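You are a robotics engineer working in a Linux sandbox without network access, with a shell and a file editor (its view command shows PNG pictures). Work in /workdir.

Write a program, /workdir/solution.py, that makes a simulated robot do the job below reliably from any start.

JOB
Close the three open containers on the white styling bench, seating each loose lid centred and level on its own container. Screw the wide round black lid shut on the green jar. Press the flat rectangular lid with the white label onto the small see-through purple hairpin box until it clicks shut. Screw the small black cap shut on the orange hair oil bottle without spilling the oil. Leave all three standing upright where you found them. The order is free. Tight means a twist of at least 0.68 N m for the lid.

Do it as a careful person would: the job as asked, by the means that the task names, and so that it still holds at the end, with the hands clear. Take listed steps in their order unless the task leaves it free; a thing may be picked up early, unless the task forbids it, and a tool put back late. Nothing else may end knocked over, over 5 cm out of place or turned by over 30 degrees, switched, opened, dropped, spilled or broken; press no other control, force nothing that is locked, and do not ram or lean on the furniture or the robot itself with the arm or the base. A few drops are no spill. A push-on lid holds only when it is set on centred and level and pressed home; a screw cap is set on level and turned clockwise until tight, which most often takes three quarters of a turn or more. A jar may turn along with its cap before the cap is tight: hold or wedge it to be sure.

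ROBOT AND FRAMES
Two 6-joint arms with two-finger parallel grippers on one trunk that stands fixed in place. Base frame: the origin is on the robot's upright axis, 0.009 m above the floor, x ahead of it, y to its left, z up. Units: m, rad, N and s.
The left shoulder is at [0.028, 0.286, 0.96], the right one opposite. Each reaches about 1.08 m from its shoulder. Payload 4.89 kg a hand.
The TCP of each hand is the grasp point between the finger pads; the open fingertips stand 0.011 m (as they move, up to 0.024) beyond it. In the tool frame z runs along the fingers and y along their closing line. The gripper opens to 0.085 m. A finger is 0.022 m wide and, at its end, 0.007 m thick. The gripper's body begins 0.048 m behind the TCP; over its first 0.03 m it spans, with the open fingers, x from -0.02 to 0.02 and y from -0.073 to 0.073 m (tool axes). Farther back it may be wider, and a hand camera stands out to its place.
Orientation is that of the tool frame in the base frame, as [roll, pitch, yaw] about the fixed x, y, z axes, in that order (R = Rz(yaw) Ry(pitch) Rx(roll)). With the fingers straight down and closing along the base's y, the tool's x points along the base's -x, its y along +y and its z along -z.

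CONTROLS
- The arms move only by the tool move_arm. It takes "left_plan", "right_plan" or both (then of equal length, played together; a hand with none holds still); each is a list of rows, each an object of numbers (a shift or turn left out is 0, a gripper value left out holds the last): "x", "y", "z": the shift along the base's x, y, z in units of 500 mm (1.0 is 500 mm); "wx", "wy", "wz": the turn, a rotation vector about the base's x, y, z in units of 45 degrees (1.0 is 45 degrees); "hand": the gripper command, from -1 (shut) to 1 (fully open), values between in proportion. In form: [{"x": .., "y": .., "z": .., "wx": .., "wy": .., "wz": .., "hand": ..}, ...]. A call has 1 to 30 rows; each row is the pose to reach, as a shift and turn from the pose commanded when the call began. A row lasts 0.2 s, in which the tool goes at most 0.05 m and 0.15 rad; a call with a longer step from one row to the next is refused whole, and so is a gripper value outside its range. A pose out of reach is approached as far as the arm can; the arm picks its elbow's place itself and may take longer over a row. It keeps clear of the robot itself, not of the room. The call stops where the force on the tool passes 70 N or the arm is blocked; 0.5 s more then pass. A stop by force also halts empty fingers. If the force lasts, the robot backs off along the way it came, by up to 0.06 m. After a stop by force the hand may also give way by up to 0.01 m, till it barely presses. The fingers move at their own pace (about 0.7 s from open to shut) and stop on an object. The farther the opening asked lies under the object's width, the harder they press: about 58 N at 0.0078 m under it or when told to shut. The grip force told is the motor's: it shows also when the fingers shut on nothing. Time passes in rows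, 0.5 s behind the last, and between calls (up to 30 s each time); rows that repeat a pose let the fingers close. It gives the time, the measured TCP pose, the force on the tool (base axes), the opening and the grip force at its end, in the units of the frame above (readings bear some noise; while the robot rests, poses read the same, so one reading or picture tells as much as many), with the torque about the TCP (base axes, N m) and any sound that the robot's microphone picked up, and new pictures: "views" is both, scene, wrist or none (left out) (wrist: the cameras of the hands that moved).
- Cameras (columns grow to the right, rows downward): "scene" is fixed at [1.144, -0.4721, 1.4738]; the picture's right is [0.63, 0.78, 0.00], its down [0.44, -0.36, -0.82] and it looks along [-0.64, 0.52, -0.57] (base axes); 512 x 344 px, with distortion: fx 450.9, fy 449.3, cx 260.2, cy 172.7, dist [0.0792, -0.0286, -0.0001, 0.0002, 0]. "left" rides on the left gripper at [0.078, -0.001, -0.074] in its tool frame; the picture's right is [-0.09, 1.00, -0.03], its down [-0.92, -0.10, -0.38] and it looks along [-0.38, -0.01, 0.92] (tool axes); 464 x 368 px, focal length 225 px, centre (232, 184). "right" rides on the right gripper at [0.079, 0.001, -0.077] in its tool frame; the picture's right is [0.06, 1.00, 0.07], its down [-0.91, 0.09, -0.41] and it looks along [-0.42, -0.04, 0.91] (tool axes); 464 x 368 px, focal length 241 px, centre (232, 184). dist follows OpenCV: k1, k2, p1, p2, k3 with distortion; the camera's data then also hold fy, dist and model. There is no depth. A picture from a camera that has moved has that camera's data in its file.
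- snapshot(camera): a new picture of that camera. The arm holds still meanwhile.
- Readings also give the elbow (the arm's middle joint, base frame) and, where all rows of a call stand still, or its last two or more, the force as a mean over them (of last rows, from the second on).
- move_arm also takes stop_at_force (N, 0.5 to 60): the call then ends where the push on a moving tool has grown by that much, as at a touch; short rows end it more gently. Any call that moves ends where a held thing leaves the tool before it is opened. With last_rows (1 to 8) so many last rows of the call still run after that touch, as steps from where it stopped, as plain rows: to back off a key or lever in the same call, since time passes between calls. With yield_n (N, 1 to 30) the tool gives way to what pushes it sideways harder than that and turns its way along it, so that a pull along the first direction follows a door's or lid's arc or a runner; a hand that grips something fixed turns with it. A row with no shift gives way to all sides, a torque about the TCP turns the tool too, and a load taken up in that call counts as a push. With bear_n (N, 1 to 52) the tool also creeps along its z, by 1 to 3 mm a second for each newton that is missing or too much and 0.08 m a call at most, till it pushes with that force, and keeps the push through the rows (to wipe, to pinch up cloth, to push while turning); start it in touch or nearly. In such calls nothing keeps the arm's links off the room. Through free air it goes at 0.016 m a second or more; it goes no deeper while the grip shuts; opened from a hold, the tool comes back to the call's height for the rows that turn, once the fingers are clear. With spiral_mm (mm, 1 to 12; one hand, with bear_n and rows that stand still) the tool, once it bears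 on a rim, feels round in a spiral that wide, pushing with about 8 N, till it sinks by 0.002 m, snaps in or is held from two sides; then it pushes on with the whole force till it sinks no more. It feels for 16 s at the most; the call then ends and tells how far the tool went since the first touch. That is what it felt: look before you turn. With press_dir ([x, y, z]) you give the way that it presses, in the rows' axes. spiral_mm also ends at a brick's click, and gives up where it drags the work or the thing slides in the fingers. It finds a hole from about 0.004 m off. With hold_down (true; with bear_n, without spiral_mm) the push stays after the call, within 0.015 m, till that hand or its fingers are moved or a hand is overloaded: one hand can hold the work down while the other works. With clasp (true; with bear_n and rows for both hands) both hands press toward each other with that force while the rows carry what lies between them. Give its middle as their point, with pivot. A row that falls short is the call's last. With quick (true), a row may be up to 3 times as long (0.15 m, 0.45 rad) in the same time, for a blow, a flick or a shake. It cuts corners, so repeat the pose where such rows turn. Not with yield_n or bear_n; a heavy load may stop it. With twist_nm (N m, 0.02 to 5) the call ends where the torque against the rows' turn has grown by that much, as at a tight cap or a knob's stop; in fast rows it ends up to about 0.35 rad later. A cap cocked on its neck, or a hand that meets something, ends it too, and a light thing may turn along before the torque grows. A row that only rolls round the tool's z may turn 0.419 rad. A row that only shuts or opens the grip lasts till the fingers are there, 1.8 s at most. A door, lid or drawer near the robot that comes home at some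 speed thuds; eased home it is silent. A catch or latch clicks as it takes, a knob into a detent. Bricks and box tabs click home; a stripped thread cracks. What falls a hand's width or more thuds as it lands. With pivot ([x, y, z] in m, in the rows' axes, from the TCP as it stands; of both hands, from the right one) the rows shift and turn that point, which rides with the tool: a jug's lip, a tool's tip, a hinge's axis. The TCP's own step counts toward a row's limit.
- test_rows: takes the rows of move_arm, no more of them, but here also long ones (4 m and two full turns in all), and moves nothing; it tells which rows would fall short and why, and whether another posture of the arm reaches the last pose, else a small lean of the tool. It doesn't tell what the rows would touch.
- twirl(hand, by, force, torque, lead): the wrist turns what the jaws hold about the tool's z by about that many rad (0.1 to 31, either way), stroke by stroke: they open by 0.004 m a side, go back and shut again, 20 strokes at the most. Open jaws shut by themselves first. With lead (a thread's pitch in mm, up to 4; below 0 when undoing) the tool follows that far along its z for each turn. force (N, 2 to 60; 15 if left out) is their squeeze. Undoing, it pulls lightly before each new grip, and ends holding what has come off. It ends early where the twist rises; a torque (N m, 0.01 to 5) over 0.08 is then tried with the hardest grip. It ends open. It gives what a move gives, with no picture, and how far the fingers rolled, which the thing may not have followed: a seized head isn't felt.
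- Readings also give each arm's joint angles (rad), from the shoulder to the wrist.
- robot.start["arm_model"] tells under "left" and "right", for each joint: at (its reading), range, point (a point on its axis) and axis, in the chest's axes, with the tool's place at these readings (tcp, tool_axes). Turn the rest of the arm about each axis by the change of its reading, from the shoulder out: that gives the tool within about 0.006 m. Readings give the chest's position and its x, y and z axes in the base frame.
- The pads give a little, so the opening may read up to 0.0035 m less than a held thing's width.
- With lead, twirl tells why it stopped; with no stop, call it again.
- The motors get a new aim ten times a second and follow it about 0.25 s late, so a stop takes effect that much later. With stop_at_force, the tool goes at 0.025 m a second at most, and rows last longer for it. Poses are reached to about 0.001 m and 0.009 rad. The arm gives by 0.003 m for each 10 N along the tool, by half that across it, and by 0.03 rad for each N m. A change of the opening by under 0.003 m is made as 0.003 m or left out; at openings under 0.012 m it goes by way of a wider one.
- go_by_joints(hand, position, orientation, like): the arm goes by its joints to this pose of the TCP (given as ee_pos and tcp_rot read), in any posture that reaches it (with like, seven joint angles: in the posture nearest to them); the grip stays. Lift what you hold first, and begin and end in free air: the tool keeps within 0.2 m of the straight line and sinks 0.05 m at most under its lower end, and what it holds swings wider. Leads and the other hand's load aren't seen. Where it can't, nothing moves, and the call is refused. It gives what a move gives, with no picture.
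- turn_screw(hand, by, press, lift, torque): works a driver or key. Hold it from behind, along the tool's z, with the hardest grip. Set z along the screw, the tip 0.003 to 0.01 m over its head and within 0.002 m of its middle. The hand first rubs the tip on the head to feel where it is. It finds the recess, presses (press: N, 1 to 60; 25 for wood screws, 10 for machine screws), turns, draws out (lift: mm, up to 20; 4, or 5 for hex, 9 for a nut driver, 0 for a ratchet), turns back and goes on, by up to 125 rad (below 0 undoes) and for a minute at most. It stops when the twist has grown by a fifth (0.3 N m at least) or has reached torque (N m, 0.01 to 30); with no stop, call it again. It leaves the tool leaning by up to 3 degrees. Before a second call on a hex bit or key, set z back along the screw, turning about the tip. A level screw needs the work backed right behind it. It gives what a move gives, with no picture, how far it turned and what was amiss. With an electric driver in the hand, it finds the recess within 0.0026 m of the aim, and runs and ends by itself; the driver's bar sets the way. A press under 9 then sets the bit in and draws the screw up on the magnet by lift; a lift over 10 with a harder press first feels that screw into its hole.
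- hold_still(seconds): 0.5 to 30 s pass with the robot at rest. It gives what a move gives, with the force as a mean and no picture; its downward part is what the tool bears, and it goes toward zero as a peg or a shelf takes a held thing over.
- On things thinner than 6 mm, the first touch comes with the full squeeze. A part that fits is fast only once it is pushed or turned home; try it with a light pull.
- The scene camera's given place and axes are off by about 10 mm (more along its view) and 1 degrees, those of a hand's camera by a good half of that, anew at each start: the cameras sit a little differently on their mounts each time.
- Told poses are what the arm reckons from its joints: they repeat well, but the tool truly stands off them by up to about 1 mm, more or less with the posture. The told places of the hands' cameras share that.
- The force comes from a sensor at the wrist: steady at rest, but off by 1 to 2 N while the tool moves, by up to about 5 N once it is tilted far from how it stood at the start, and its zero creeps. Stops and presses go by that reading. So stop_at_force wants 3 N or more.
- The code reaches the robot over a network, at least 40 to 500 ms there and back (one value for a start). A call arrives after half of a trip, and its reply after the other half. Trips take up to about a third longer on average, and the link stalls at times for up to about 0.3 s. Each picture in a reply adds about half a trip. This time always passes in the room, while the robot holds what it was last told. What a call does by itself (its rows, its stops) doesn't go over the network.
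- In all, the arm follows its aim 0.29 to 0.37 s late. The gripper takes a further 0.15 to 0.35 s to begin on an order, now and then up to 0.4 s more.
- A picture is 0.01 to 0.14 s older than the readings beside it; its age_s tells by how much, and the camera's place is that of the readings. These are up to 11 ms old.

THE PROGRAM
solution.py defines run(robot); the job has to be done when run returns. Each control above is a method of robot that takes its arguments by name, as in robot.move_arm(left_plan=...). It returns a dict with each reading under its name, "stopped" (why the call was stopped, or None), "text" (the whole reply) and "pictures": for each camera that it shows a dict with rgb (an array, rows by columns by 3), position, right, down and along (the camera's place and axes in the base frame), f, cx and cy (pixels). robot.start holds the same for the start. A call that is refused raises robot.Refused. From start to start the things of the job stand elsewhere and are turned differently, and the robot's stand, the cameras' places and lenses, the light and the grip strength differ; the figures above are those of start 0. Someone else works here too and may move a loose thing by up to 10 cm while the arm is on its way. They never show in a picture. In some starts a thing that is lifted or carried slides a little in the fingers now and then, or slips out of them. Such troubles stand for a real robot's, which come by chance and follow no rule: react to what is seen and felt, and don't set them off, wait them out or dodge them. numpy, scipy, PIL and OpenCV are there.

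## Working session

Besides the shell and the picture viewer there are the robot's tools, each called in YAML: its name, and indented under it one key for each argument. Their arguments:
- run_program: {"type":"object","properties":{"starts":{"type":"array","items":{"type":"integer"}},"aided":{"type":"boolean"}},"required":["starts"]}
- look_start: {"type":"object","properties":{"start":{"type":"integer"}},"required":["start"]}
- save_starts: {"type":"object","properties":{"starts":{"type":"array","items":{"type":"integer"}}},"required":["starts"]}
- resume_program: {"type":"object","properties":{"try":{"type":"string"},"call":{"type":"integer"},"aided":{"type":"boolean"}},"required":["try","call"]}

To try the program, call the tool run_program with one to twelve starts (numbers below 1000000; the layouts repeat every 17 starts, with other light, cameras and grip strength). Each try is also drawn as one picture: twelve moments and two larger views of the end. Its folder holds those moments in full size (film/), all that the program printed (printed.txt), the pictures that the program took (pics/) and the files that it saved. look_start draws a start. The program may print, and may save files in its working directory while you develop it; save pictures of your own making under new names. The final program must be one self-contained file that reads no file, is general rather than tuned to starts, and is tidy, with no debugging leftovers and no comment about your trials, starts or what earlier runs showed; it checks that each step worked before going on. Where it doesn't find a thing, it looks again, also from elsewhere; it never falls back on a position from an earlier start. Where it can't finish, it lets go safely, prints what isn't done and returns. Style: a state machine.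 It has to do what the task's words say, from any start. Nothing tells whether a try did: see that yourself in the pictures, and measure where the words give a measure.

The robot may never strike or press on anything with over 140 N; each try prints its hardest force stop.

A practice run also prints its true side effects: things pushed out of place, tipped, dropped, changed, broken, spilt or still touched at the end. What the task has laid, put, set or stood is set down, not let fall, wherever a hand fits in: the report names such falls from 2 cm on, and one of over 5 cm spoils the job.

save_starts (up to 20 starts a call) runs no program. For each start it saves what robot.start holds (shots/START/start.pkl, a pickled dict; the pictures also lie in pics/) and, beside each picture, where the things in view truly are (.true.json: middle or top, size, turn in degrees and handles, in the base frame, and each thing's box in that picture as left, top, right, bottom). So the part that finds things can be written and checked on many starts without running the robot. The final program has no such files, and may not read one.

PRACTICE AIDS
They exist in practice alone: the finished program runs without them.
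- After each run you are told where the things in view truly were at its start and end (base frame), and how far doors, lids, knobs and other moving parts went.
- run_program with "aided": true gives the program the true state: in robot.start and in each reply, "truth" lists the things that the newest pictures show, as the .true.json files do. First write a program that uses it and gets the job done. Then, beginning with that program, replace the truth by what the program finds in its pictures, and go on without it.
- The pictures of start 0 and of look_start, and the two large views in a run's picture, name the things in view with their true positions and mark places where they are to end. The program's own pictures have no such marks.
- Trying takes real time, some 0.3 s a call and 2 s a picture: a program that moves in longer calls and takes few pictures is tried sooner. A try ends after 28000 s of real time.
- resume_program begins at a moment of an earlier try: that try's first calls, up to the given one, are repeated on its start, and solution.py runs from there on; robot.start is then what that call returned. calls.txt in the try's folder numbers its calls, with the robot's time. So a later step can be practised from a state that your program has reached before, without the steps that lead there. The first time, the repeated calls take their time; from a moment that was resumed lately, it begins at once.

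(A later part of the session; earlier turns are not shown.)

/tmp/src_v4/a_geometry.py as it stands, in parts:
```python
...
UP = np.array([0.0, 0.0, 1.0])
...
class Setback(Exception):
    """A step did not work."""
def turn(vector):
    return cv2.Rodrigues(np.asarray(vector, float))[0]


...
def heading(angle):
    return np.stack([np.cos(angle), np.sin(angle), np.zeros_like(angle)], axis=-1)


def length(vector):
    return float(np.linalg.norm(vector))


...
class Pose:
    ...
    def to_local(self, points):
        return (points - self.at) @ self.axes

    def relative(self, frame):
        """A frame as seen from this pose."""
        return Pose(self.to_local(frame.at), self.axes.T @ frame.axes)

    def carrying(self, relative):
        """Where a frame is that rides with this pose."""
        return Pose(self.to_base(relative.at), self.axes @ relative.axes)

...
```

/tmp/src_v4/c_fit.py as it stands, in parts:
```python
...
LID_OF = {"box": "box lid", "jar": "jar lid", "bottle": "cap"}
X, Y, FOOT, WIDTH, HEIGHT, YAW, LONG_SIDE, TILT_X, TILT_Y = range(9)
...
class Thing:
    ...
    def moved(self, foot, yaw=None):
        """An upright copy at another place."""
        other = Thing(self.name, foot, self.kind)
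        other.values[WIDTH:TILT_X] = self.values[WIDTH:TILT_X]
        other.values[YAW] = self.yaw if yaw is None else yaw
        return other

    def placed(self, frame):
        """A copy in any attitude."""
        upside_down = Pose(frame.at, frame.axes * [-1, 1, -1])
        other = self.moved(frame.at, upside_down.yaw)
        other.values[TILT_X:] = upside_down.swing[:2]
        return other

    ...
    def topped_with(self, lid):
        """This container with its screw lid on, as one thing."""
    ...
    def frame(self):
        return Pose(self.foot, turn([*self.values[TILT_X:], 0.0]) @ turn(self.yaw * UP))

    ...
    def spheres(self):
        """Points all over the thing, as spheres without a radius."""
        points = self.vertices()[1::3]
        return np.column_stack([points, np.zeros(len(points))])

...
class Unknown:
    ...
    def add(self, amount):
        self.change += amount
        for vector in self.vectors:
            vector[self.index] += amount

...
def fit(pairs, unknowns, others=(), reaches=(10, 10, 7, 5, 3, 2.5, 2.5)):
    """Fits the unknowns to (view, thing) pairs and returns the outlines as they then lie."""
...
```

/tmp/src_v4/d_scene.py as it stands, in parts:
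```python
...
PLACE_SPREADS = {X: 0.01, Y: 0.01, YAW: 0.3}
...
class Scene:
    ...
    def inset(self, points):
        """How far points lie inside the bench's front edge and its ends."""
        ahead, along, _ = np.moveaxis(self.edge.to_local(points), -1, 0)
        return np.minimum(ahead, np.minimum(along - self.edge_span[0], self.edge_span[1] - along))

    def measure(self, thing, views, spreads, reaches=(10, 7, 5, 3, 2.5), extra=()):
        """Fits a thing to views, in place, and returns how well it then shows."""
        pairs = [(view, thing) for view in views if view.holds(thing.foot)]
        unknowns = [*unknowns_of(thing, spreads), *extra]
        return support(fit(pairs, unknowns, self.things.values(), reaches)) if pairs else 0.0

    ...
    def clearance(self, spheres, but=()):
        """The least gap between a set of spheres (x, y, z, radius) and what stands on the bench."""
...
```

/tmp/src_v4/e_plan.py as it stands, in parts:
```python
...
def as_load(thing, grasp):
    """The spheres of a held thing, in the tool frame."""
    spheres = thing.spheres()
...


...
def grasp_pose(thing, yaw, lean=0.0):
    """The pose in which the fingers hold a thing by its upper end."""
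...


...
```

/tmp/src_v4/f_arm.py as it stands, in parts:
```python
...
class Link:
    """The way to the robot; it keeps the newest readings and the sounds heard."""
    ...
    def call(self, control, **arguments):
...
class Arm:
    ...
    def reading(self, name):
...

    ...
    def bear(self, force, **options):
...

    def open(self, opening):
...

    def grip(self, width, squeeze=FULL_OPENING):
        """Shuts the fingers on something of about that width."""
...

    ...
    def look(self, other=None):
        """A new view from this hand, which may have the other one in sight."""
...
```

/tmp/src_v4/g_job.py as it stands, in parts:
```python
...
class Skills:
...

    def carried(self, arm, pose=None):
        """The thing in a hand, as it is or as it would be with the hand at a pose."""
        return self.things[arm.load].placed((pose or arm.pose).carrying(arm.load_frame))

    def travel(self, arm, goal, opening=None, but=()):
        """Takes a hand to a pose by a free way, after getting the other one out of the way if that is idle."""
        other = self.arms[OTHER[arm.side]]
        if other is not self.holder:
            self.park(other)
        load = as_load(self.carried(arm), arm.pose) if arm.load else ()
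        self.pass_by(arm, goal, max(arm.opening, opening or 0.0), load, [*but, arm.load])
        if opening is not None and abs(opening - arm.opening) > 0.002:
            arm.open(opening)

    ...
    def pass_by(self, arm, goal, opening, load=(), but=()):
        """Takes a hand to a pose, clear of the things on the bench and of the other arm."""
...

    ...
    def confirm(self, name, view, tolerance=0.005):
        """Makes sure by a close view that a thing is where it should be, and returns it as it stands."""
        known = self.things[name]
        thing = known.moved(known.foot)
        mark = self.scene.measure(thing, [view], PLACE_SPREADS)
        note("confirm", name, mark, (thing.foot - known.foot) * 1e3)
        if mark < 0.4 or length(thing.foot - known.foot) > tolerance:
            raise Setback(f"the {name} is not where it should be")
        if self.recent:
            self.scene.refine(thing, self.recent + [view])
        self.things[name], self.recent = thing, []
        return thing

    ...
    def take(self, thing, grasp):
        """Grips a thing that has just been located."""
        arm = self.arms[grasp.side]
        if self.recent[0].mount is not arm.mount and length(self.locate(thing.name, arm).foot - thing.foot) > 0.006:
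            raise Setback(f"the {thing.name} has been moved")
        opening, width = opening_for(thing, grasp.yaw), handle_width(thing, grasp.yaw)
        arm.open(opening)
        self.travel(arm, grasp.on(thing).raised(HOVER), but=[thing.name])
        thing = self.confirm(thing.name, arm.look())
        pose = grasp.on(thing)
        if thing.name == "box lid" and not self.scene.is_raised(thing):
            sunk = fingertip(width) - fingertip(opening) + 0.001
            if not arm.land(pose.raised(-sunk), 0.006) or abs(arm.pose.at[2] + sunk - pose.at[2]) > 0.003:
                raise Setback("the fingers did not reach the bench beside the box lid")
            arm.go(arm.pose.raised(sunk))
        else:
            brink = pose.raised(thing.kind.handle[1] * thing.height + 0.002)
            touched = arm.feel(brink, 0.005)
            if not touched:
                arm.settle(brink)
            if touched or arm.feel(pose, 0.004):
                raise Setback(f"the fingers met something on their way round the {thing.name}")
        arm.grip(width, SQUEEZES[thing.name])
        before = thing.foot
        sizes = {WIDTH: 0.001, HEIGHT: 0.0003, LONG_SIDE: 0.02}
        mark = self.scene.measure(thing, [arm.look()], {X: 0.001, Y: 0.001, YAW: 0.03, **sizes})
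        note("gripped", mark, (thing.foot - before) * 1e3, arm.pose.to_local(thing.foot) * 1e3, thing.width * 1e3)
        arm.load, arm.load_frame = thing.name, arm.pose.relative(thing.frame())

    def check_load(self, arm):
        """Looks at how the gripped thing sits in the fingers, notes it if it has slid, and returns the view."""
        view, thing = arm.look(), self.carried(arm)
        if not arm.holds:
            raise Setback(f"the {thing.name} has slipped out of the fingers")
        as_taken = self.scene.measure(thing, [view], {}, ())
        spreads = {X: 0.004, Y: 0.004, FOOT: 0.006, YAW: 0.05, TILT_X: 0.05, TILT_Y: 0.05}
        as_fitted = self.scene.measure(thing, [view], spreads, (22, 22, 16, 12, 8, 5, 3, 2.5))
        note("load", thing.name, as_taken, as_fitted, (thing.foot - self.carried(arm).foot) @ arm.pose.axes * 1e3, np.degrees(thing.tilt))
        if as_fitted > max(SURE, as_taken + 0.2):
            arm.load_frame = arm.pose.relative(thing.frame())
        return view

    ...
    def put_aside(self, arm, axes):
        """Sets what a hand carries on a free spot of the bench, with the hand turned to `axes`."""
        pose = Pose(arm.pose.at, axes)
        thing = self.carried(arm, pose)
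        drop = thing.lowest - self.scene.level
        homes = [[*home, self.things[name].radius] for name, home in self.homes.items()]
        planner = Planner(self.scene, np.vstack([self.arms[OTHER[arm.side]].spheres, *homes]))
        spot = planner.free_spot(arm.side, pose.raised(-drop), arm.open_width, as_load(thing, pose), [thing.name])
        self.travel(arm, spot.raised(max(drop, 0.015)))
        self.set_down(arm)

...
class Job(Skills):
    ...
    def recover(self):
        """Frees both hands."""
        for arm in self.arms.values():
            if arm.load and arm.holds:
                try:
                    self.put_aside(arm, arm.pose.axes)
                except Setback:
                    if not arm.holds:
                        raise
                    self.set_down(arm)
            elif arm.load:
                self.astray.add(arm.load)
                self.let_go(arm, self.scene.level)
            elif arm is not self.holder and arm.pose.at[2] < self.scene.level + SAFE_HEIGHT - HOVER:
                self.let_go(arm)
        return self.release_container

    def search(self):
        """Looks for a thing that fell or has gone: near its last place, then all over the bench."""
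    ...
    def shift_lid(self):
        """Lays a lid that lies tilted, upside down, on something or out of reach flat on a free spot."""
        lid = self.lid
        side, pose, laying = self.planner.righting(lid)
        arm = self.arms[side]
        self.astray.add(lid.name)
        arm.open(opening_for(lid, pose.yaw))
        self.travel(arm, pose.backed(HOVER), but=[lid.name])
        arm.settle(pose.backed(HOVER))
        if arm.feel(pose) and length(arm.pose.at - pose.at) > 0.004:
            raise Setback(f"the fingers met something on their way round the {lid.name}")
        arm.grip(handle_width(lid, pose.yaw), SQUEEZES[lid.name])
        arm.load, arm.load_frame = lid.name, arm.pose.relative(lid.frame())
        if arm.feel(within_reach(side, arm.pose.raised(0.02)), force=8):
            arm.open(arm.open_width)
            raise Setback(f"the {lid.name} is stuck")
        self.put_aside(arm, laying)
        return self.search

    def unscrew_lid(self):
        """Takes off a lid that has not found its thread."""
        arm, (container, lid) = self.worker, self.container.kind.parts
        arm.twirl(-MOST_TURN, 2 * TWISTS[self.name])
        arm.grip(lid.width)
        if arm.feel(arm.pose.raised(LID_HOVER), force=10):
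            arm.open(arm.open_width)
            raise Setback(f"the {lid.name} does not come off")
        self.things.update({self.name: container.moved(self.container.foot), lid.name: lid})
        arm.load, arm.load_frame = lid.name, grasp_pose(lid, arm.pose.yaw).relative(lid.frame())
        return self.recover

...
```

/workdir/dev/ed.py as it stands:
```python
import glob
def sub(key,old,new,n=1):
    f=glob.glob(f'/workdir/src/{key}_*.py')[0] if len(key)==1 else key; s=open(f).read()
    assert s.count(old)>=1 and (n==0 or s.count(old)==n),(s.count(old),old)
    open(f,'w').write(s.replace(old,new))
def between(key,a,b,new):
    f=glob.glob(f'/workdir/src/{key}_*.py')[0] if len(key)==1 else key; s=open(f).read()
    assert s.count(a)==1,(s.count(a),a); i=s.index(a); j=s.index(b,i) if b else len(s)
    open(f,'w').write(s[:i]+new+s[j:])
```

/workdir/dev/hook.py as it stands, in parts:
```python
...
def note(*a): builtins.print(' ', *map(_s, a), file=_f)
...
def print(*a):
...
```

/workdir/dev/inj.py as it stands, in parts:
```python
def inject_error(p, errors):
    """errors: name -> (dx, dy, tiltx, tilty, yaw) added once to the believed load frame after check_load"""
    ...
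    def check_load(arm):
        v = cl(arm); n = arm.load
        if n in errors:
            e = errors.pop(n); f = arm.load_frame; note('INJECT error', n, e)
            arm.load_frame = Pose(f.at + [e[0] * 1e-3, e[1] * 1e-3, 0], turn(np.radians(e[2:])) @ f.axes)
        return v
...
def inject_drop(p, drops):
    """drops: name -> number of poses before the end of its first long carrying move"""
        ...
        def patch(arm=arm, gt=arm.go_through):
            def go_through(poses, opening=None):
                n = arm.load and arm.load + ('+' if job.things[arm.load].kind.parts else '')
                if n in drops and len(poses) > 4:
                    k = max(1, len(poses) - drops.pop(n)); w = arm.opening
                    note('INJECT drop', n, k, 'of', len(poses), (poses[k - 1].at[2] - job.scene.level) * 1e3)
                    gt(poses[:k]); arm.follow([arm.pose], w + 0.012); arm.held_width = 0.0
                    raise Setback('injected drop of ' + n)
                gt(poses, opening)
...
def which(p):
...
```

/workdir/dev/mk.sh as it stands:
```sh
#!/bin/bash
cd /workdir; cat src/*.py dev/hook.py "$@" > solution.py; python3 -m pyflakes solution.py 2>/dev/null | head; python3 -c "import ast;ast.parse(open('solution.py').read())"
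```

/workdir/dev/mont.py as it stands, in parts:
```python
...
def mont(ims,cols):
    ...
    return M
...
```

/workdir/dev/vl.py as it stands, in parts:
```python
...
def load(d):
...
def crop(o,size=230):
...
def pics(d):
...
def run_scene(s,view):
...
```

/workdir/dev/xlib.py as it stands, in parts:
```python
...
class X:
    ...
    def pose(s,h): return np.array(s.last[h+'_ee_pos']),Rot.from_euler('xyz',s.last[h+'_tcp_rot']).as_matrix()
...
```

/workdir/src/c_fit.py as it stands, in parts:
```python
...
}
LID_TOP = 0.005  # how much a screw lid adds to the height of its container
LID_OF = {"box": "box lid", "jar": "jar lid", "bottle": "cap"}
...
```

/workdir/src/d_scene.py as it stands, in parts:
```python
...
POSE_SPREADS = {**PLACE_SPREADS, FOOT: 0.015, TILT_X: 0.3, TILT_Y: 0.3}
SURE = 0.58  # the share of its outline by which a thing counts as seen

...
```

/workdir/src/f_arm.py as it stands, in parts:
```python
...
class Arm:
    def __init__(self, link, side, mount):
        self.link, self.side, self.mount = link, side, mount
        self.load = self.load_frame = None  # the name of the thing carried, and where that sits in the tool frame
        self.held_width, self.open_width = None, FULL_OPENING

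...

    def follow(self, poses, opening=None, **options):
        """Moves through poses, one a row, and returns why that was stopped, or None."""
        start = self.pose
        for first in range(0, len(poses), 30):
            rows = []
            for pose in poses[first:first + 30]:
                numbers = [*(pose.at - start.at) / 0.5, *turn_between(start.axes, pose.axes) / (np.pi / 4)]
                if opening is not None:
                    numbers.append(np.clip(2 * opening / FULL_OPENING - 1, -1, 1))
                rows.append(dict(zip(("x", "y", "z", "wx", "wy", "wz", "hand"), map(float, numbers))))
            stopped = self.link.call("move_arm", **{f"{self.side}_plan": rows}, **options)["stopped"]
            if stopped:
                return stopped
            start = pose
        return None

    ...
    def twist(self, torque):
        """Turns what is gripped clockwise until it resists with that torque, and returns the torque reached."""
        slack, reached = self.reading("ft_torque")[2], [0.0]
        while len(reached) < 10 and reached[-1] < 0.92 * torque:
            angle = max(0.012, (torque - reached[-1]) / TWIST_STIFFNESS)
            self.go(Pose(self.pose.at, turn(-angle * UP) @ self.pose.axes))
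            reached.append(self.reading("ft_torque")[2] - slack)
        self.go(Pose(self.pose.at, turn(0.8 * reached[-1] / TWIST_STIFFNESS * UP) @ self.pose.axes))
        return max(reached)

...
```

```bash
cd /workdir/dev && cat > h10.py <<'EOF'
from vl import *
from collections import defaultdict
R=defaultdict(list); ims=[]
for d in sorted(glob.glob('/workdir/runs/02[67]_start*')):
    L=open(d+'/out.txt').read().split('\n'); P=pics(d); ns=sorted(P)
    first=next((P[n].things for n in ns if len(P[n].things)==6),None); looks=[]
    if not first or len(L)>700: continue
    for i,l in enumerate(L):
        if 'STATE' in l: st=l.split()[1]
        if ' look ' in l: looks.append(int(l.split()[0][1:]))
        if l.startswith('  confirm'):
            name=re.match(r'  confirm ([a-z ]+) ',l)[1]; V=[P[looks[-1]]]; sc=run_scene(d.split('/')[-1],V[0])
            if name not in V[-1].T: continue
            cur=V[0].things[name]; m=first[name]; closed=st=='take_home'
            if closed and name not in LID_OF: continue
            if closed: m=m.topped_with(first[LID_OF[name]])
            row=[float(re.search(r'\d\.\d\d',l)[0])]
            for sp in ({}, {WIDTH:.001},{WIDTH:.001,HEIGHT:.0005},{FOOT:.002}):
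                t=m.moved(cur.foot,cur.yaw); mk=sc.measure(t,V,{**PLACE_SPREADS,**sp})
                row+=[mk,length(t.foot[:2]-V[-1].T[name]['centre'][:2])*1e3]
                if len(sp)==2 and mk<.62: ims+=[crop(o,200) for o in fit([(v,t) for v in V],[],sc.things.values(),())][:1]
            R[name+'+'*closed+' '+st].append(row)
np.set_printoptions(precision=2,suppress=True,linewidth=150)
for k,v in R.items():
    v=np.array(v); print(k,len(v),'\n  min',v.min(0),'\n  mean',v.mean(0),'\n  max',v.max(0))
if ims: cv2.imwrite('a.png',mont(ims[:12],6))
EOF
python3 h10.py
```

```text
box lid fetch_box_lid 20 
  min [0.49 0.49 0.14 0.75 0.12 0.79 0.12 0.77 0.22] 
  mean [0.74 0.73 0.87 0.88 0.87 0.88 0.89 0.87 1.11] 
  max [0.92 0.91 1.62 0.96 1.75 0.94 1.82 0.93 1.75]
box lay_box_lid 19 
  min [0.6  0.6  0.21 0.64 0.22 0.64 0.2  0.63 0.08] 
  mean [0.72 0.72 0.91 0.77 0.91 0.77 0.9  0.77 1.01] 
  max [0.82 0.82 1.68 0.93 1.59 0.94 1.51 0.93 2.49]
box lid press_box_lid 19 
  min [0.66 0.43 0.17 0.7  0.17 0.69 0.17 0.69 0.78] 
  mean [0.78 0.64 0.88 0.83 0.91 0.83 0.93 0.82 1.85] 
  max [0.93 0.78 1.59 0.93 1.9  0.92 1.92 0.92 2.99]
jar bring_to_edge 19 
  min [0.51 0.51 0.07 0.67 0.17 0.74 0.29 0.74 0.33] 
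  mean [0.7  0.7  0.87 0.83 0.9  0.84 0.87 0.83 1.13] 
  max [0.92 0.92 2.12 0.93 1.46 0.93 1.5  0.95 2.4 ]
jar lid fetch_lid 18 
  min [0.71 0.71 0.17 0.77 0.21 0.77 0.19 0.76 0.05] 
  mean [0.89 0.89 0.77 0.93 0.75 0.93 0.75 0.93 1.01] 
  max [0.95 0.95 1.52 0.97 1.47 0.97 1.48 0.98 2.09]
bottle bring_to_edge 17 
  min [0.59 0.59 0.11 0.77 0.14 0.81 0.07 0.81 0.24] 
  mean [0.81 0.81 1.07 0.87 0.93 0.88 0.91 0.87 1.38] 
  max [0.96 0.96 2.51 0.95 2.22 0.96 2.27 0.96 3.28]
cap fetch_lid 18 
  min [0.5  0.5  0.32 0.86 0.3  0.88 0.28 0.85 0.26] 
  mean [0.87 0.87 0.83 0.95 0.73 0.95 0.74 0.94 1.46] 
  max [0.99 0.99 1.74 1.   1.58 1.   1.6  0.97 3.4 ]
jar+ take_home 12 
  min [0.52 0.75 0.29 0.77 0.36 0.72 0.32 0.75 0.31] 
  mean [0.66 0.84 1.21 0.86 1.2  0.85 1.18 0.85 0.98] 
  max [0.85 0.89 2.62 0.94 2.66 0.94 2.72 0.93 2.64]
bottle+ take_home 12 
  min [0.43 0.65 0.2  0.61 0.12 0.66 0.16 0.64 0.43] 
  mean [0.72 0.79 0.97 0.83 0.96 0.83 0.98 0.82 1.14] 
  max [0.88 0.92 2.26 0.95 2.15 0.92 2.19 0.93 2.76]
```

```bash
cd /workdir && cat > /tmp/r3.py <<'EOF'
import sys; sys.path.insert(0,'/workdir/dev')
from ed import *
sub('c','LID_TOP = 0.005','LID_TOP = 0.0045')
sub('d','SURE = 0.58','SIZE_SPREADS = {WIDTH: 0.001, HEIGHT: 0.0004, LONG_SIDE: 0.02}  # things look a little larger from close by\nSURE = 0.58')
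sub('f','# the name of the thing carried, and where that sits in the tool frame','# the thing carried, and where it sits in the tool frame')
sub('f','''    def follow(self, poses''','''    def attach(self, thing):
        self.load, self.load_frame = thing, self.pose.relative(thing.frame())

    def carried(self, pose=None):
        """The thing in the hand, as it is or as it would be with the hand at a pose."""
        return self.load.placed((pose or self.pose).carrying(self.load_frame))

    def follow(self, poses''')
between('g','    def carried(self, arm','    def travel','')
sub('g','''        load = as_load(self.carried(arm), arm.pose) if arm.load else ()
        self.pass_by(arm, goal, max(arm.opening, opening or 0.0), load, [*but, arm.load])
''','''        load, but = (as_load(arm.carried(), arm.pose), [arm.load.name]) if arm.load else ((), but)
        self.pass_by(arm, goal, max(arm.opening, opening or 0.0), load, but)
''')
sub('g','self.carried(arm, pose)','arm.carried(pose)')
sub('g','self.carried(arm)','arm.carried()',0)
between('g','''        thing = known.moved(known.foot)
        mark = self.scene.measure(thing, [view], PLACE''','            raise Setback(f"the {name} is not where','''        seen = known.moved(known.foot)
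        mark = self.scene.measure(seen, [view], {**PLACE_SPREADS, **SIZE_SPREADS})
        thing = known.moved(seen.foot, seen.yaw)
        note("confirm", name, mark, (thing.foot - known.foot) * 1e3)
        if mark < 0.45 or length(thing.foot - known.foot) > tolerance:
''')
between('g','        before = thing.foot\n','\n    def check_load','''        held = thing.moved(thing.foot)
        mark = self.scene.measure(held, [arm.look()], {X: 0.001, Y: 0.001, YAW: 0.03, **SIZE_SPREADS})
        note("gripped", mark, (held.foot - thing.foot) * 1e3, arm.pose.to_local(held.foot) * 1e3, held.width * 1e3)
        arm.attach(held)
''')
sub('g','            arm.load_frame = arm.pose.relative(thing.frame())\n','            arm.attach(thing)\n')
sub('g','''            thing = arm.carried()
            self.things[thing.name] = thing.moved([*thing.foot[:2], level or thing.foot[2]])''','''            held = arm.carried()
            self.things[held.name] = self.things[held.name].moved([*held.foot[:2], level or held.foot[2]], held.yaw)''')
sub('g','self.astray.add(arm.load)','self.astray.add(arm.load.name)')
sub('g','arm.load, arm.load_frame = lid.name, arm.pose.relative(lid.frame())','arm.attach(lid)')
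sub('g','arm.load, arm.load_frame = lid.name, grasp_pose(lid, arm.pose.yaw).relative(lid.frame())','arm.attach(lid.moved(lid.foot + arm.pose.at - grasp_pose(lid, arm.pose.yaw).at))')
f='/workdir/dev/inj.py'
sub(f,"n = arm.load\n","n = arm.load.name\n")
sub(f,"arm.load + ('+' if job.things[arm.load].kind.parts else '')","arm.load.name + ('+' if arm.load.kind.parts else '')")
EOF
python3 /tmp/r3.py && dev/mk.sh && grep -n "\.load\b" src/g_job.py; grep -A22 "STATE screw_lid" runs/027_start115/out.txt | cut -c1-220 | grep -v look | head -40
```

```text
42:        load, but = (as_load(arm.carried(), arm.pose), [arm.load.name]) if arm.load else ((), but)
204:        if arm.load:
470:            if arm.load and arm.holds:
477:            elif arm.load:
478:                self.astray.add(arm.load.name)
551:                if arm.load and arm.holds:
  STATE screw_lid jar
#137 twirl l n0 by=9.5 force=10 torque=0.25 lead=4.0 t=336 p(772.7 123.5 940.2) yaw-2 l0.5 F(0.5 -0.1 -0.1) Tz0.00 w85.1 g0 fingers rolled: 6.528 strokes: 5 stopped: the twist at the wrist rose to the torque asked for
  STATE tighten_lid jar
#138 move_ l n1  t=339 p(772.8 123.5 940.5) yaw-2 l0.5 F(0.3 -0.2 -0.1) Tz0.00 w75.9 g36
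#139 move_ l n2  t=340 p(772.6 123.2 940.5) yaw-4 l0.6 F(-1.2 -1.5 -0.5) Tz1.13 w75.9 g36
#140 move_ l n2  t=341 p(772.6 123.1 940.5) yaw-5 l0.6 F(-1.5 -1.0 -0.9) Tz1.34 w75.9 g37
#141 move_ l n2  t=342 p(772.6 123.2 940.5) yaw-3 l0.5 F(0.2 0.1 0.1) Tz0.29 w75.9 g36
#142 move_ r n1  t=344 p(772.3 122.8 898.1) yaw4 l90.1 F(-1.7 2.8 2.2) Tz-0.43 w85.1 g0
#143 move_ l n1  t=345 p(772.5 123.1 940.5) yaw-4 l0.6 F(0.7 -0.3 -0.2) Tz-0.02 w84.9 g0
#144 move_ l n5  t=347 p(772.9 123.0 985.2) yaw-4 l0.6 F(-0.1 -0.8 0.0) Tz-0.02 w84.9 g0
PRINT The jar lid is tightened with 1.34 N m.
  STATE release_container jar
#145 move_ r n1  t=348 p(772.3 122.8 898.1) yaw4 l90.0 F(-1.7 2.4 1.9) Tz-0.37 w85.1 g0
#146 move_ l n21  t=353 p(540.4 480.4 1145.2) yaw0 l0.1 F(0.7 -0.6 -0.5) Tz-0.02 w84.9 g0
#147 move_ r n14  t=357 p(672.9 117.0 898.5) yaw4 l90.0 F(-1.5 3.0 1.8) Tz-0.44 w85.1 g0
  STATE choose jar
  STATE take_home jar
#148 move_ r n30  t=364 p(539.5 -479.6 1145.0) yaw0 l0.2 F(-0.2 -0.3 0.5) Tz-0.01 w85.1 g0
#149 move_ l n16  t=368 p(771.9 123.3 1090.0) yaw77 l0.2 F(-0.1 0.0 -0.3) Tz-0.01 w84.9 g0
#151 move_ l n25  t=374 p(772.6 123.9 1090.6) yaw-103 l0.3 F(-0.2 -0.2 0.2) Tz0.01 w84.9 g0
  find jar 2 True 0.84 0.84 0.11 0.03 0.08 0.05
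--
  STATE screw_lid bottle
#215 twirl l n0 by=9.5 force=10 torque=0.25 lead=4.0 t=544 p(770.4 152.1 1027.3) yaw-46 l0.1 F(0.2 -0.1 0.1) Tz0.01 w48.3 g0 fingers rolled: 4.765 strokes: 4 stopped: the twist at the wrist rose to the torque asked for
  STATE tighten_lid bottle
#216 move_ l n1  t=546 p(770.3 152.0 1027.4) yaw-46 l0.1 F(-0.2 0.2 0.5) Tz0.00 w32.4 g37
#217 move_ l n2  t=547 p(770.3 152.0 1027.4) yaw-48 l0.2 F(0.2 -0.6 -0.3) Tz0.46 w32.4 g37
#218 move_ l n2  t=548 p(770.4 152.0 1027.4) yaw-49 l0.4 F(-1.2 -1.1 -0.4) Tz0.72 w32.4 g37
#219 move_ l n2  t=550 p(770.4 152.1 1027.4) yaw-51 l0.5 F(-1.7 -1.6 -0.3) Tz0.67 w32.4 g37
#220 move_ l n2  t=551 p(770.0 151.9 1027.4) yaw-51 l0.3 F(-1.3 -1.6 -0.8) Tz0.66 w32.4 g36
#221 move_ l n2  t=552 p(770.0 152.0 1027.4) yaw-53 l0.4 F(-1.7 -1.9 -0.5) Tz0.60 w32.4 g37
#222 move_ l n2  t=554 p(770.3 152.2 1027.5) yaw-55 l0.5 F(-1.5 -1.9 0.1) Tz0.54 w32.4 g37
#223 move_ l n2  t=555 p(770.1 152.2 1027.5) yaw-56 l0.4 F(-2.8 -2.0 0.5) Tz0.43 w32.4 g37
#224 move_ l n2  t=556 p(770.2 152.0 1027.4) yaw-58 l0.3 F(-1.3 -2.0 -0.3) Tz0.42 w32.4 g37
#225 move_ l n2  t=558 p(770.7 152.1 1027.4) yaw-60 l0.4 F(-0.5 -1.1 -0.6) Tz0.51 w32.4 g36
#226 move_ l n2  t=559 p(770.6 151.9 1027.4) yaw-59 l0.3 F(0.1 -0.3 -0.7) Tz0.22 w32.4 g37
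#227 move_ r n1  t=561 p(770.9 153.2 923.9) yaw3 l90.5 F(-1.7 2.4 2.2) Tz-0.37 w85.1 g0
#228 move_ l n1  t=562 p(770.4 151.8 1027.4) yaw-60 l0.2 F(0.0 -0.3 -0.1) Tz0.01 w47.1 g0
#229 move_ l n4  t=564 p(770.8 151.8 1072.5) yaw-60 l0.2 F(-0.2 -0.2 -0.5) Tz0.00 w47.1 g0
PRINT The cap is tightened with 0.72 N m.
```

```bash
cd /workdir && cat > /tmp/t1.py <<'EOF'
def run(robot):
    link = Link(robot); L, R = (Arm(link, s, np.zeros(6)) for s in ('left', 'right'))
    def tr(tag):
        t = link.call('snapshot', camera='left')['truth']; t = t if isinstance(t, list) else t['things']
        builtins.print(tag, [(x['name'][-6:], round(x['yaw'], 1)) for x in t if x['name'] == 'hair oil bottle' or x['name'] == 'lid' and max(x['size']) < .05], round(np.degrees(L.pose.yaw), 1))
    def tw(n, a=0.02, **k):
        o = []
        for i in range(n):
            p = Pose(L.pose.at, turn(-a * UP) @ L.pose.axes); L.follow([p, p], **k); o.append(round(float(L.reading('ft_torque')[2]), 2))
        builtins.print(o, L.reading('ft_force'))
    tr('start'); L.grip(0.033); tw(8); tr('fine')
    L.open(0.047); L.grip(0.033); L.bear(15); tw(6, bear_n=15); tr('bear')
    L.open(0.047); L.grip(0.033)
    builtins.print(link.call('twirl', hand='left', by=1.0, force=60, torque=0.85)['text'][-200:]); tr('twirl')
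EOF
dev/mk.sh /tmp/t1.py; sed -n 214,217p runs/027_start115/calls.txt | cut -c1-100
```

```text
214 516.4 s move_arm
215 544.1 s twirl
216 545.8 s move_arm
217 547.1 s move_arm
```

resume_program:
  try: "027_start115"
  call: 215
  aided: true

```text
start 115: the program ran to its end; ended at 590 s after 25 calls; force stops 0; side effects: serum was pushed out of place; serum is still touched; picture: runs/028_start115/film.png
truly, at the start (base frame, m): hair clay jar middle [0.871, 0.121, 0.905], turned 106.0 degrees; hairpin box middle [0.857, -0.349, 0.898], turned 110.0 degrees; hair oil bottle middle [0.914, 0.246, 0.947], turned -102.0 degrees; hairpin box lid middle [0.83, -0.2, 0.88], turned -119.0 degrees
truly, at the end (base frame, m): hair clay jar middle [0.871, 0.122, 0.905], turned 97.0 degrees; hairpin box middle [0.858, -0.349, 0.898], turned 110.0 degrees; hair oil bottle middle [0.768, 0.153, 0.947], turned -139.0 degrees; lid middle [0.769, 0.153, 1.01], turned -19.0 degrees; lid middle [0.871, 0.122, 0.93], turned -87.0 degrees; paddle brush middle [1.032, 0.269, 0.893], turned -65.0 degrees; wide tooth comb middle [1.128, -0.086, 0.879], turned 2.0 degrees; roller drawer middle [0.98, -0.186, 0.728], slid to 0.0 (shut 0.0, open 0.393)
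truly, parts that move: teal straightener arm turns from -6 (shut) to 0 (open) degrees: -6 at the start, -6 to -6 on the way, -6 at the end; curling tong lever turns from 0 (shut) to 22 (open) degrees: -0 at the start, -0 to -0 on the way, -0 at the end; brush drawer slides from 0 (shut) to 393 (open) mm: 0 at the start, 0 to 0 on the way, 0 at the end; purple clip jaw turns from 0 (shut) to 32 (open) degrees: -0 at the start, -0 to -0 on the way, -0 at the end; orange clip jaw turns from 0 (shut) to 32 (open) degrees: -0 at the start, -0 to -0 on the way, -0 at the end; teal clip jaw turns from 0 (shut) to 32 (open) degrees: -0 at the start, -0 to -0 on the way, -0 at the end; roller drawer slides from 0 (shut) to 393 (open) mm: 0 at the start, 0 to 0 on the way, 0 at the end
start [('bottle', -119.0), ('lid', 1.0)] -45.7
[0.03, 0.2, 0.48, 0.71, 0.67, 0.67, 0.62, 0.57] [-1.5 -2.3  0.2]
fine [('bottle', -125.0), ('lid', -7.0)] -53.6
[0.31, 0.52, 0.61, 0.52, 0.45, 0.47] [-2.6 -0.8 15. ]
bear [('bottle', -129.0), ('lid', -11.0)] -60.5
067]
chest position: [-0.0, -0.0002, 0.96]
chest axes: [[1.0, 0.0, 0.0], [0.0, 1.0, 0.0], [0.0, 0.0, 1.0]]
fingers rolled: 0.192
strokes: 2
stopped: the twist at the wrist rose to the torque asked for
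twirl [('bottle', -139.0), ('lid', -19.0)] -72.2
```

```bash
cd /workdir && cat > /tmp/r4.py <<'EOF'
import sys; sys.path.insert(0,'/workdir/dev')
from ed import *
sub('f','''        """Turns what is gripped clockwise until it resists with that torque, and returns the torque reached."""
        slack, reached = self.reading("ft_torque")[2], [0.0]
        while len(reached) < 10 and reached[-1] < 0.92 * torque:
''','''        """Turns what is gripped clockwise until it resists with that torque or slips. Returns the torque reached."""
        slack, reached = self.reading("ft_torque")[2], [0.0]
        while len(reached) < 10 and reached[-1] < 0.92 * torque and max(reached) in reached[-3:]:
''')
EOF
python3 /tmp/r4.py; cat > /tmp/f5.py <<'EOF'
exec_shift = None
def shift_init(p):
    job = p.job; rng = np.random.default_rng(int(abs(p.start['left_ee_pos'][0]) * 1e5)); done = set()
    loc = job.locate
    def locate(name, arm):
        t = loc(name, arm); key = (name, bool(t.kind.parts))
        if key not in done and not (job.holder and name == job.name):
            done.add(key)
            for _ in range(50):
                d = heading(rng.uniform(0, 6.3)) * rng.uniform(0.015, 0.1)
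                m = t.moved(t.foot + d, t.yaw + rng.uniform(-.5, .5))
                if job.scene.clearance(m.spheres(), [name]) > 0.025 and job.scene.inset(m.foot) > 0.05: break
            else: return t
            note('INJECT shift', name, d * 1e3); job.things[name] = t = m
        return t
    job.locate = locate
def DEV_INIT(p):
    w = which(p); note('which', w)
    if w == -263: inject_drop(p, {'box lid': 2, 'jar lid': 0, 'bottle': 3, 'cap': 0, 'bottle+': 4})
    elif w == -138: inject_drop(p, {'jar lid': 2, 'jar+': 5, 'box lid': 1, 'cap': 2})
    elif w == -145: inject_error(p, {'box lid': (0, 0, 5, 0, 0), 'jar lid': (0, 0, 0, 5, 0), 'cap': (0, 0, 0, 8, 0)})
    elif w == -61: inject_error(p, {'box lid': (2, 2, 0, 0, 4), 'jar lid': (4, 2, 0, 0, 0), 'cap': (3, 2, 0, 0, 0)})
    else: shift_init(p)
EOF
dev/mk.sh dev/inj.py /tmp/f5.py; for s in 20 22 26 28 29; do python3 -c "
import json,glob
for f in glob.glob('/workdir/shots/$s/pics/*scene*.true.json'):
    t=json.load(open(f)); t=t if isinstance(t,list) else t['things']; print($s,[x['centre'] for x in t if x['name']=='hair clay jar'])"; done
```

```text
20 [[0.872, -0.263, 0.816]]
22 [[0.863, -0.138, 0.716]]
26 [[0.861, -0.145, 0.921]]
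28 [[0.891, -0.061, 0.813]]
29 [[0.835, -0.112, 0.728]]
```

run_program:
  starts: [20,22,26,28,29,31]
  aided: true

```text
start 20: the program ran to its end; ended at 1016 s after 412 calls; force stops 0; side effects: none; picture: runs/029_start20/film.png
truly, at the start (base frame, m): hair clay jar middle [0.872, -0.263, 0.816], turned -86.0 degrees; hairpin box middle [0.892, -0.437, 0.81], turned 106.0 degrees; hair oil bottle middle [0.907, -0.093, 0.853], turned 2.0 degrees; hairpin box lid middle [0.753, -0.299, 0.793], turned -125.0 degrees; lid middle [0.774, 0.037, 0.8], turned -128.0 degrees; brush pot middle [0.875, 0.085, 0.861], turned -167.0 degrees; lid middle [0.804, -0.166, 0.797], turned -38.0 degrees
truly, at the end (base frame, m): hair clay jar middle [0.872, -0.264, 0.816], turned -94.0 degrees; hairpin box middle [0.892, -0.438, 0.81], turned 105.0 degrees; hair oil bottle middle [0.907, -0.094, 0.853], turned -17.0 degrees; hairpin box lid middle [0.892, -0.438, 0.833], turned -75.0 degrees
truly, parts that move: teal straightener switch turns from -10 (shut) to 10 (open) degrees: -10 at the start, -10 to -10 on the way, -10 at the end; teal straightener arm turns from -6 (shut) to 0 (open) degrees: -6 at the start, -6 to -6 on the way, -6 at the end; curling tong switch turns from -10 (shut) to 10 (open) degrees: -10 at the start, -10 to -10 on the way, -10 at the end; curling tong lever turns from 0 (shut) to 22 (open) degrees: -0 at the start, -0 to -0 on the way, -0 at the end; brush drawer slides from 0 (shut) to 365 (open) mm: 0 at the start, 0 to 0 on the way, 0 at the end; purple clip jaw turns from 0 (shut) to 32 (open) degrees: -0 at the start, -0 to -0 on the way, -0 at the end; orange clip jaw turns from 0 (shut) to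 32 (open) degrees: -0 at the start, -0 to -0 on the way, -0 at the end; teal clip jaw turns from 0 (shut) to 32 (open) degrees: -0 at the start, -0 to -0 on the way, -0 at the end
Setback: injected drop of box lid
Setback: injected drop of jar lid
Setback: injected drop of bottle
Setback: injected drop of cap
All three are closed and in their places.

start 22: the program ran to its end; ended at 1703 s after 625 calls; force stops 0; side effects: none; picture: runs/029_start22/film.png
truly, at the start (base frame, m): hair clay jar middle [0.863, -0.138, 0.716], turned 94.0 degrees; hairpin box middle [0.846, -0.332, 0.71], turned 139.0 degrees; hair oil bottle middle [0.833, 0.007, 0.748], turned 1.0 degrees; hairpin box lid middle [0.751, -0.21, 0.696], turned -58.0 degrees; brush pot middle [0.856, 0.16, 0.751], turned 112.0 degrees; lid middle [0.75, 0.124, 0.702], turned -69.0 degrees; hairpin middle [0.84, -0.34, 0.697], turned 142.0 degrees; hairpin middle [0.846, -0.332, 0.697], turned 138.0 degrees; lid middle [0.77, -0.08, 0.699], turned -57.0 degrees; teal straightener arm middle [0.97, 0.499, 0.735], turned to -6.0 degrees (shut -6.0, open 0.0)
truly, at the end (base frame, m): hair clay jar middle [0.864, -0.138, 0.716], turned 93.0 degrees; hairpin box middle [0.847, -0.331, 0.71], turned 139.0 degrees; hair oil bottle middle [0.832, 0.006, 0.748], turned -17.0 degrees; hairpin box lid middle [0.847, -0.331, 0.731], turned -41.0 degrees
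truly, parts that move: teal straightener arm turns from -6 (shut) to 0 (open) degrees: -6 at the start, -6 to -6 on the way, -6 at the end; teal straightener switch turns from -10 (shut) to 10 (open) degrees: -10 at the start, -10 to -10 on the way, -10 at the end; curling tong switch turns from -10 (shut) to 10 (open) degrees: -10 at the start, -10 to -10 on the way, -10 at the end; curling tong lever turns from 0 (shut) to 22 (open) degrees: -0 at the start, -0 to -0 on the way, -0 at the end; brush drawer slides from 0 (shut) to 354 (open) mm: 0 at the start, 0 to 0 on the way, 0 at the end; red dryer heat switch turns from -10 (shut) to 10 (open) degrees: -10 at the start, -10 to -10 on the way, -10 at the end; red dryer power switch turns from -10 (shut) to 10 (open) degrees: -10 at the start, -10 to -10 on the way, -10 at the end; teal clip jaw turns from 0 (shut) to 32 (open) degrees: -0 at the start, -0 to -0 on the way, -0 at the end
Setback: injected drop of box lid
Setback: injected drop of jar lid
Setback: the jar lid did not sink onto the jar
Setback: the jar lid did not sink onto the jar
Setback: the jar lid did not sink onto the jar
Setback: injected drop of cap
Not done: the jar is not closed.

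start 26: the program ran to its end; ended at 633 s after 254 calls; force stops 0; side effects: none; picture: runs/029_start26/film.png
truly, at the start (base frame, m): hair clay jar middle [0.861, -0.145, 0.921], turned 162.0 degrees; hairpin box middle [0.667, -0.325, 0.914], turned -43.0 degrees; hair oil bottle middle [0.878, 0.306, 0.963], turned -19.0 degrees; lid middle [0.688, 0.194, 0.903], turned -96.0 degrees; lid middle [0.759, -0.04, 0.9], turned -99.0 degrees
truly, at the end (base frame, m): hair clay jar middle [0.862, -0.147, 0.921], turned 160.0 degrees; hairpin box middle [0.669, -0.325, 0.914], turned -44.0 degrees; hair oil bottle middle [0.879, 0.306, 0.963], turned -19.0 degrees; hairpin box lid middle [0.669, -0.325, 0.941], turned 137.0 degrees; hairpin middle [0.661, -0.333, 0.898], turned -48.0 degrees; lid middle [0.879, 0.306, 1.026], turned -179.0 degrees
truly, parts that move: purple clip jaw turns from 0 (shut) to 32 (open) degrees: -0 at the start, -0 to -0 on the way, -0 at the end; teal clip jaw turns from 0 (shut) to 32 (open) degrees: -0 at the start, -0 to -0 on the way, -0 at the end; teal straightener arm turns from -6 (shut) to 0 (open) degrees: -6 at the start, -6 to -6 on the way, -6 at the end; curling tong lever turns from 0 (shut) to 22 (open) degrees: -0 at the start, -0 to -0 on the way, -0 at the end; teal straightener switch turns from -10 (shut) to 10 (open) degrees: -10 at the start, -10 to -10 on the way, -10 at the end; curling tong switch turns from -10 (shut) to 10 (open) degrees: -10 at the start, -10 to -10 on the way, -10 at the end; brush drawer slides from 0 (shut) to 405 (open) mm: 0 at the start, 0 to 0 on the way, 0 at the end; orange clip jaw turns from 0 (shut) to 32 (open) degrees: -0 at the start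, -0 to -0 on the way, -0 at the end
All three are closed and in their places.

start 28: the program ran to its end; ended at 673 s after 303 calls; force stops 0; side effects: none; picture: runs/029_start28/film.png
truly, at the start (base frame, m): hair clay jar middle [0.891, -0.061, 0.813], turned -149.0 degrees; hairpin box middle [0.859, -0.252, 0.807], turned 79.0 degrees; hair oil bottle middle [0.904, 0.05, 0.85], turned -96.0 degrees; hairpin box lid middle [0.749, -0.243, 0.791], turned -124.0 degrees; lid middle [0.761, -0.095, 0.795], turned -87.0 degrees; lid middle [0.762, 0.164, 0.797], turned -78.0 degrees; brush pot middle [0.758, 0.041, 0.859], turned 63.0 degrees; hairpin middle [0.847, -0.25, 0.792], turned 82.0 degrees; hairpin middle [0.858, -0.252, 0.792], turned 78.0 degrees; hairpin middle [0.87, -0.254, 0.792], turned 74.0 degrees
truly, at the end (base frame, m): hair clay jar middle [0.891, -0.06, 0.813], turned -150.0 degrees; hairpin box middle [0.86, -0.251, 0.807], turned 78.0 degrees; hair oil bottle middle [0.904, 0.049, 0.85], turned -107.0 degrees
truly, parts that move: teal straightener arm turns from -6 (shut) to 0 (open) degrees: -6 at the start, -6 to -6 on the way, -6 at the end; teal straightener switch turns from -10 (shut) to 10 (open) degrees: -10 at the start, -10 to -10 on the way, -10 at the end; curling tong lever turns from 0 (shut) to 22 (open) degrees: -0 at the start, -0 to -0 on the way, -0 at the end; curling tong switch turns from -10 (shut) to 10 (open) degrees: -10 at the start, -10 to -10 on the way, -10 at the end; brush drawer slides from 0 (shut) to 394 (open) mm: 0 at the start, 0 to 0 on the way, 0 at the end; purple clip jaw turns from 0 (shut) to 32 (open) degrees: -0 at the start, -0 to -0 on the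 way, -0 at the end; orange clip jaw turns from 0 (shut) to 32 (open) degrees: -0 at the start, -0 to -0 on the way, -0 at the end; teal clip jaw turns from 0 (shut) to 32 (open) degrees: -0 at the start, -0 to -0 on the way, -0 at the end
Setback: the box lid does not lie centred on the box
All three are closed and in their places.

start 29: the program ran to its end; ended at 1030 s after 450 calls; force stops 0; side effects: none; picture: runs/029_start29/film.png
truly, at the start (base frame, m): hair clay jar middle [0.835, -0.112, 0.728], turned 43.0 degrees; hairpin box middle [0.757, -0.254, 0.722], turned 11.0 degrees; hair oil bottle middle [0.769, 0.257, 0.761], turned -129.0 degrees; hairpin middle [0.755, -0.244, 0.708], turned 14.0 degrees; hairpin middle [0.757, -0.254, 0.708], turned 10.0 degrees; hairpin middle [0.759, -0.264, 0.708], turned 6.0 degrees; hairpin box lid middle [0.75, -0.148, 0.707], turned -57.0 degrees; purple clip jaw middle [0.916, -0.255, 0.716], turned to -0.0 degrees (shut 0.0, open 32.0); brush pot middle [0.745, 0.444, 0.769], turned -84.0 degrees; sectioning clip middle [0.916, -0.255, 0.706], turned 168.0 degrees; lid middle [0.723, 0.035, 0.711], turned -49.0 degrees; hair roller middle [0.94, -0.402, 0.723], turned 90.0 degrees; lid middle [0.814, 0.186, 0.713], turned -87.0 degrees; hair roller middle [0.985, -0.353, 0.723], turned 29.0 degrees; roller tray middle [0.98, -0.391, 0.721], turned -131.0 degrees; roller drawer middle [0.877, -0.191, 0.585], slid to 0.0 (shut 0.0, open 0.35)
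truly, at the end (base frame, m): hair clay jar middle [0.835, -0.111, 0.728], turned 42.0 degrees; hairpin box middle [0.758, -0.254, 0.722], turned 11.0 degrees; hair oil bottle middle [0.768, 0.258, 0.761], turned -138.0 degrees; brush pot middle [0.745, 0.444, 0.769], turned -84.0 degrees; lid middle [0.768, 0.258, 0.812], turned -6.0 degrees; hairpin box lid middle [0.758, -0.254, 0.743], turned 11.0 degrees; hairpin middle [0.758, -0.254, 0.708], turned 10.0 degrees
truly, parts that move: purple clip jaw turns from 0 (shut) to 32 (open) degrees: -0 at the start, -0 to -0 on the way, -0 at the end; roller drawer slides from 0 (shut) to 350 (open) mm: 0 at the start, 0 to 0 on the way, 0 at the end; teal clip jaw turns from 0 (shut) to 32 (open) degrees: -0 at the start, -0 to -0 on the way, -0 at the end; teal straightener arm turns from -6 (shut) to 0 (open) degrees: -6 at the start, -6 to -6 on the way, -6 at the end; teal straightener switch turns from -10 (shut) to 10 (open) degrees: -10 at the start, -10 to -10 on the way, -10 at the end; curling tong switch turns from -10 (shut) to 10 (open) degrees: -10 at the start, -10 to -10 on the way, -10 at the end; curling tong lever turns from 0 (shut) to 22 (open) degrees: -0 at the start, -0 to -0 on the way, -0 at the end; brush drawer slides from 0 (shut) to 350 (open) mm: 0 at the start, 0 to 0 on the way, 0 at the end
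Setback: the box lid is not where it should be
Setback: the right hand was stopped: stopped in row 12 (right hand): the held thing left t
Setback: the jar is not where it should be
Setback: the jar lid is not where it should be
Setback: the jar lid did not sink onto the jar
All three are closed and in their places.

start 31: the program ran to its end; ended at 861 s after 392 calls; force stops 0; side effects: none; picture: runs/029_start31/film.png
truly, at the start (base frame, m): hair clay jar middle [0.887, -0.016, 0.937], turned -8.0 degrees; hairpin box middle [0.746, -0.384, 0.93], turned -41.0 degrees; hair oil bottle middle [0.856, 0.082, 0.98], turned 79.0 degrees; hairpin middle [0.739, -0.393, 0.913], turned -46.0 degrees; hairpin middle [0.746, -0.384, 0.913], turned -42.0 degrees; hairpin middle [0.754, -0.375, 0.913], turned -38.0 degrees; hairpin box lid middle [0.778, -0.286, 0.911], turned -74.0 degrees
truly, at the end (base frame, m): hair clay jar middle [0.888, -0.015, 0.937], turned -19.0 degrees; hairpin box middle [0.745, -0.384, 0.93], turned -41.0 degrees; hair oil bottle middle [0.855, 0.082, 0.98], turned 70.0 degrees; hairpin box lid middle [0.745, -0.384, 0.957], turned -41.0 degrees; hairpin middle [0.731, -0.392, 0.913], turned -42.0 degrees; hairpin middle [0.737, -0.383, 0.913], turned -39.0 degrees
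truly, parts that move: teal clip jaw turns from 0 (shut) to 32 (open) degrees: -0 at the start, -0 to -0 on the way, -0 at the end; purple clip jaw turns from 0 (shut) to 32 (open) degrees: -0 at the start, -0 to -0 on the way, -0 at the end; teal straightener arm turns from -6 (shut) to 0 (open) degrees: -6 at the start, -6 to -6 on the way, -6 at the end; teal straightener switch turns from -10 (shut) to 10 (open) degrees: -10 at the start, -10 to -10 on the way, -10 at the end; curling tong lever turns from 0 (shut) to 22 (open) degrees: -0 at the start, -0 to -0 on the way, -0 at the end; curling tong switch turns from -10 (shut) to 10 (open) degrees: -10 at the start, -10 to -10 on the way, -10 at the end; orange clip jaw turns from 0 (shut) to 32 (open) degrees: -0 at the start, -0 to -0 on the way, -0 at the end; roller drawer slides from 0 (shut) to 409 (open) mm: 0 at the start, 0 to 0 on the way, 0 at the end
Setback: the box lid is not where it should be
Setback: the jar is not where it should be
Setback: the jar lid is not where it should be
Setback: the jar is not where it should be
Setback: the bottle is not where it should be
All three are closed and in their places.
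```

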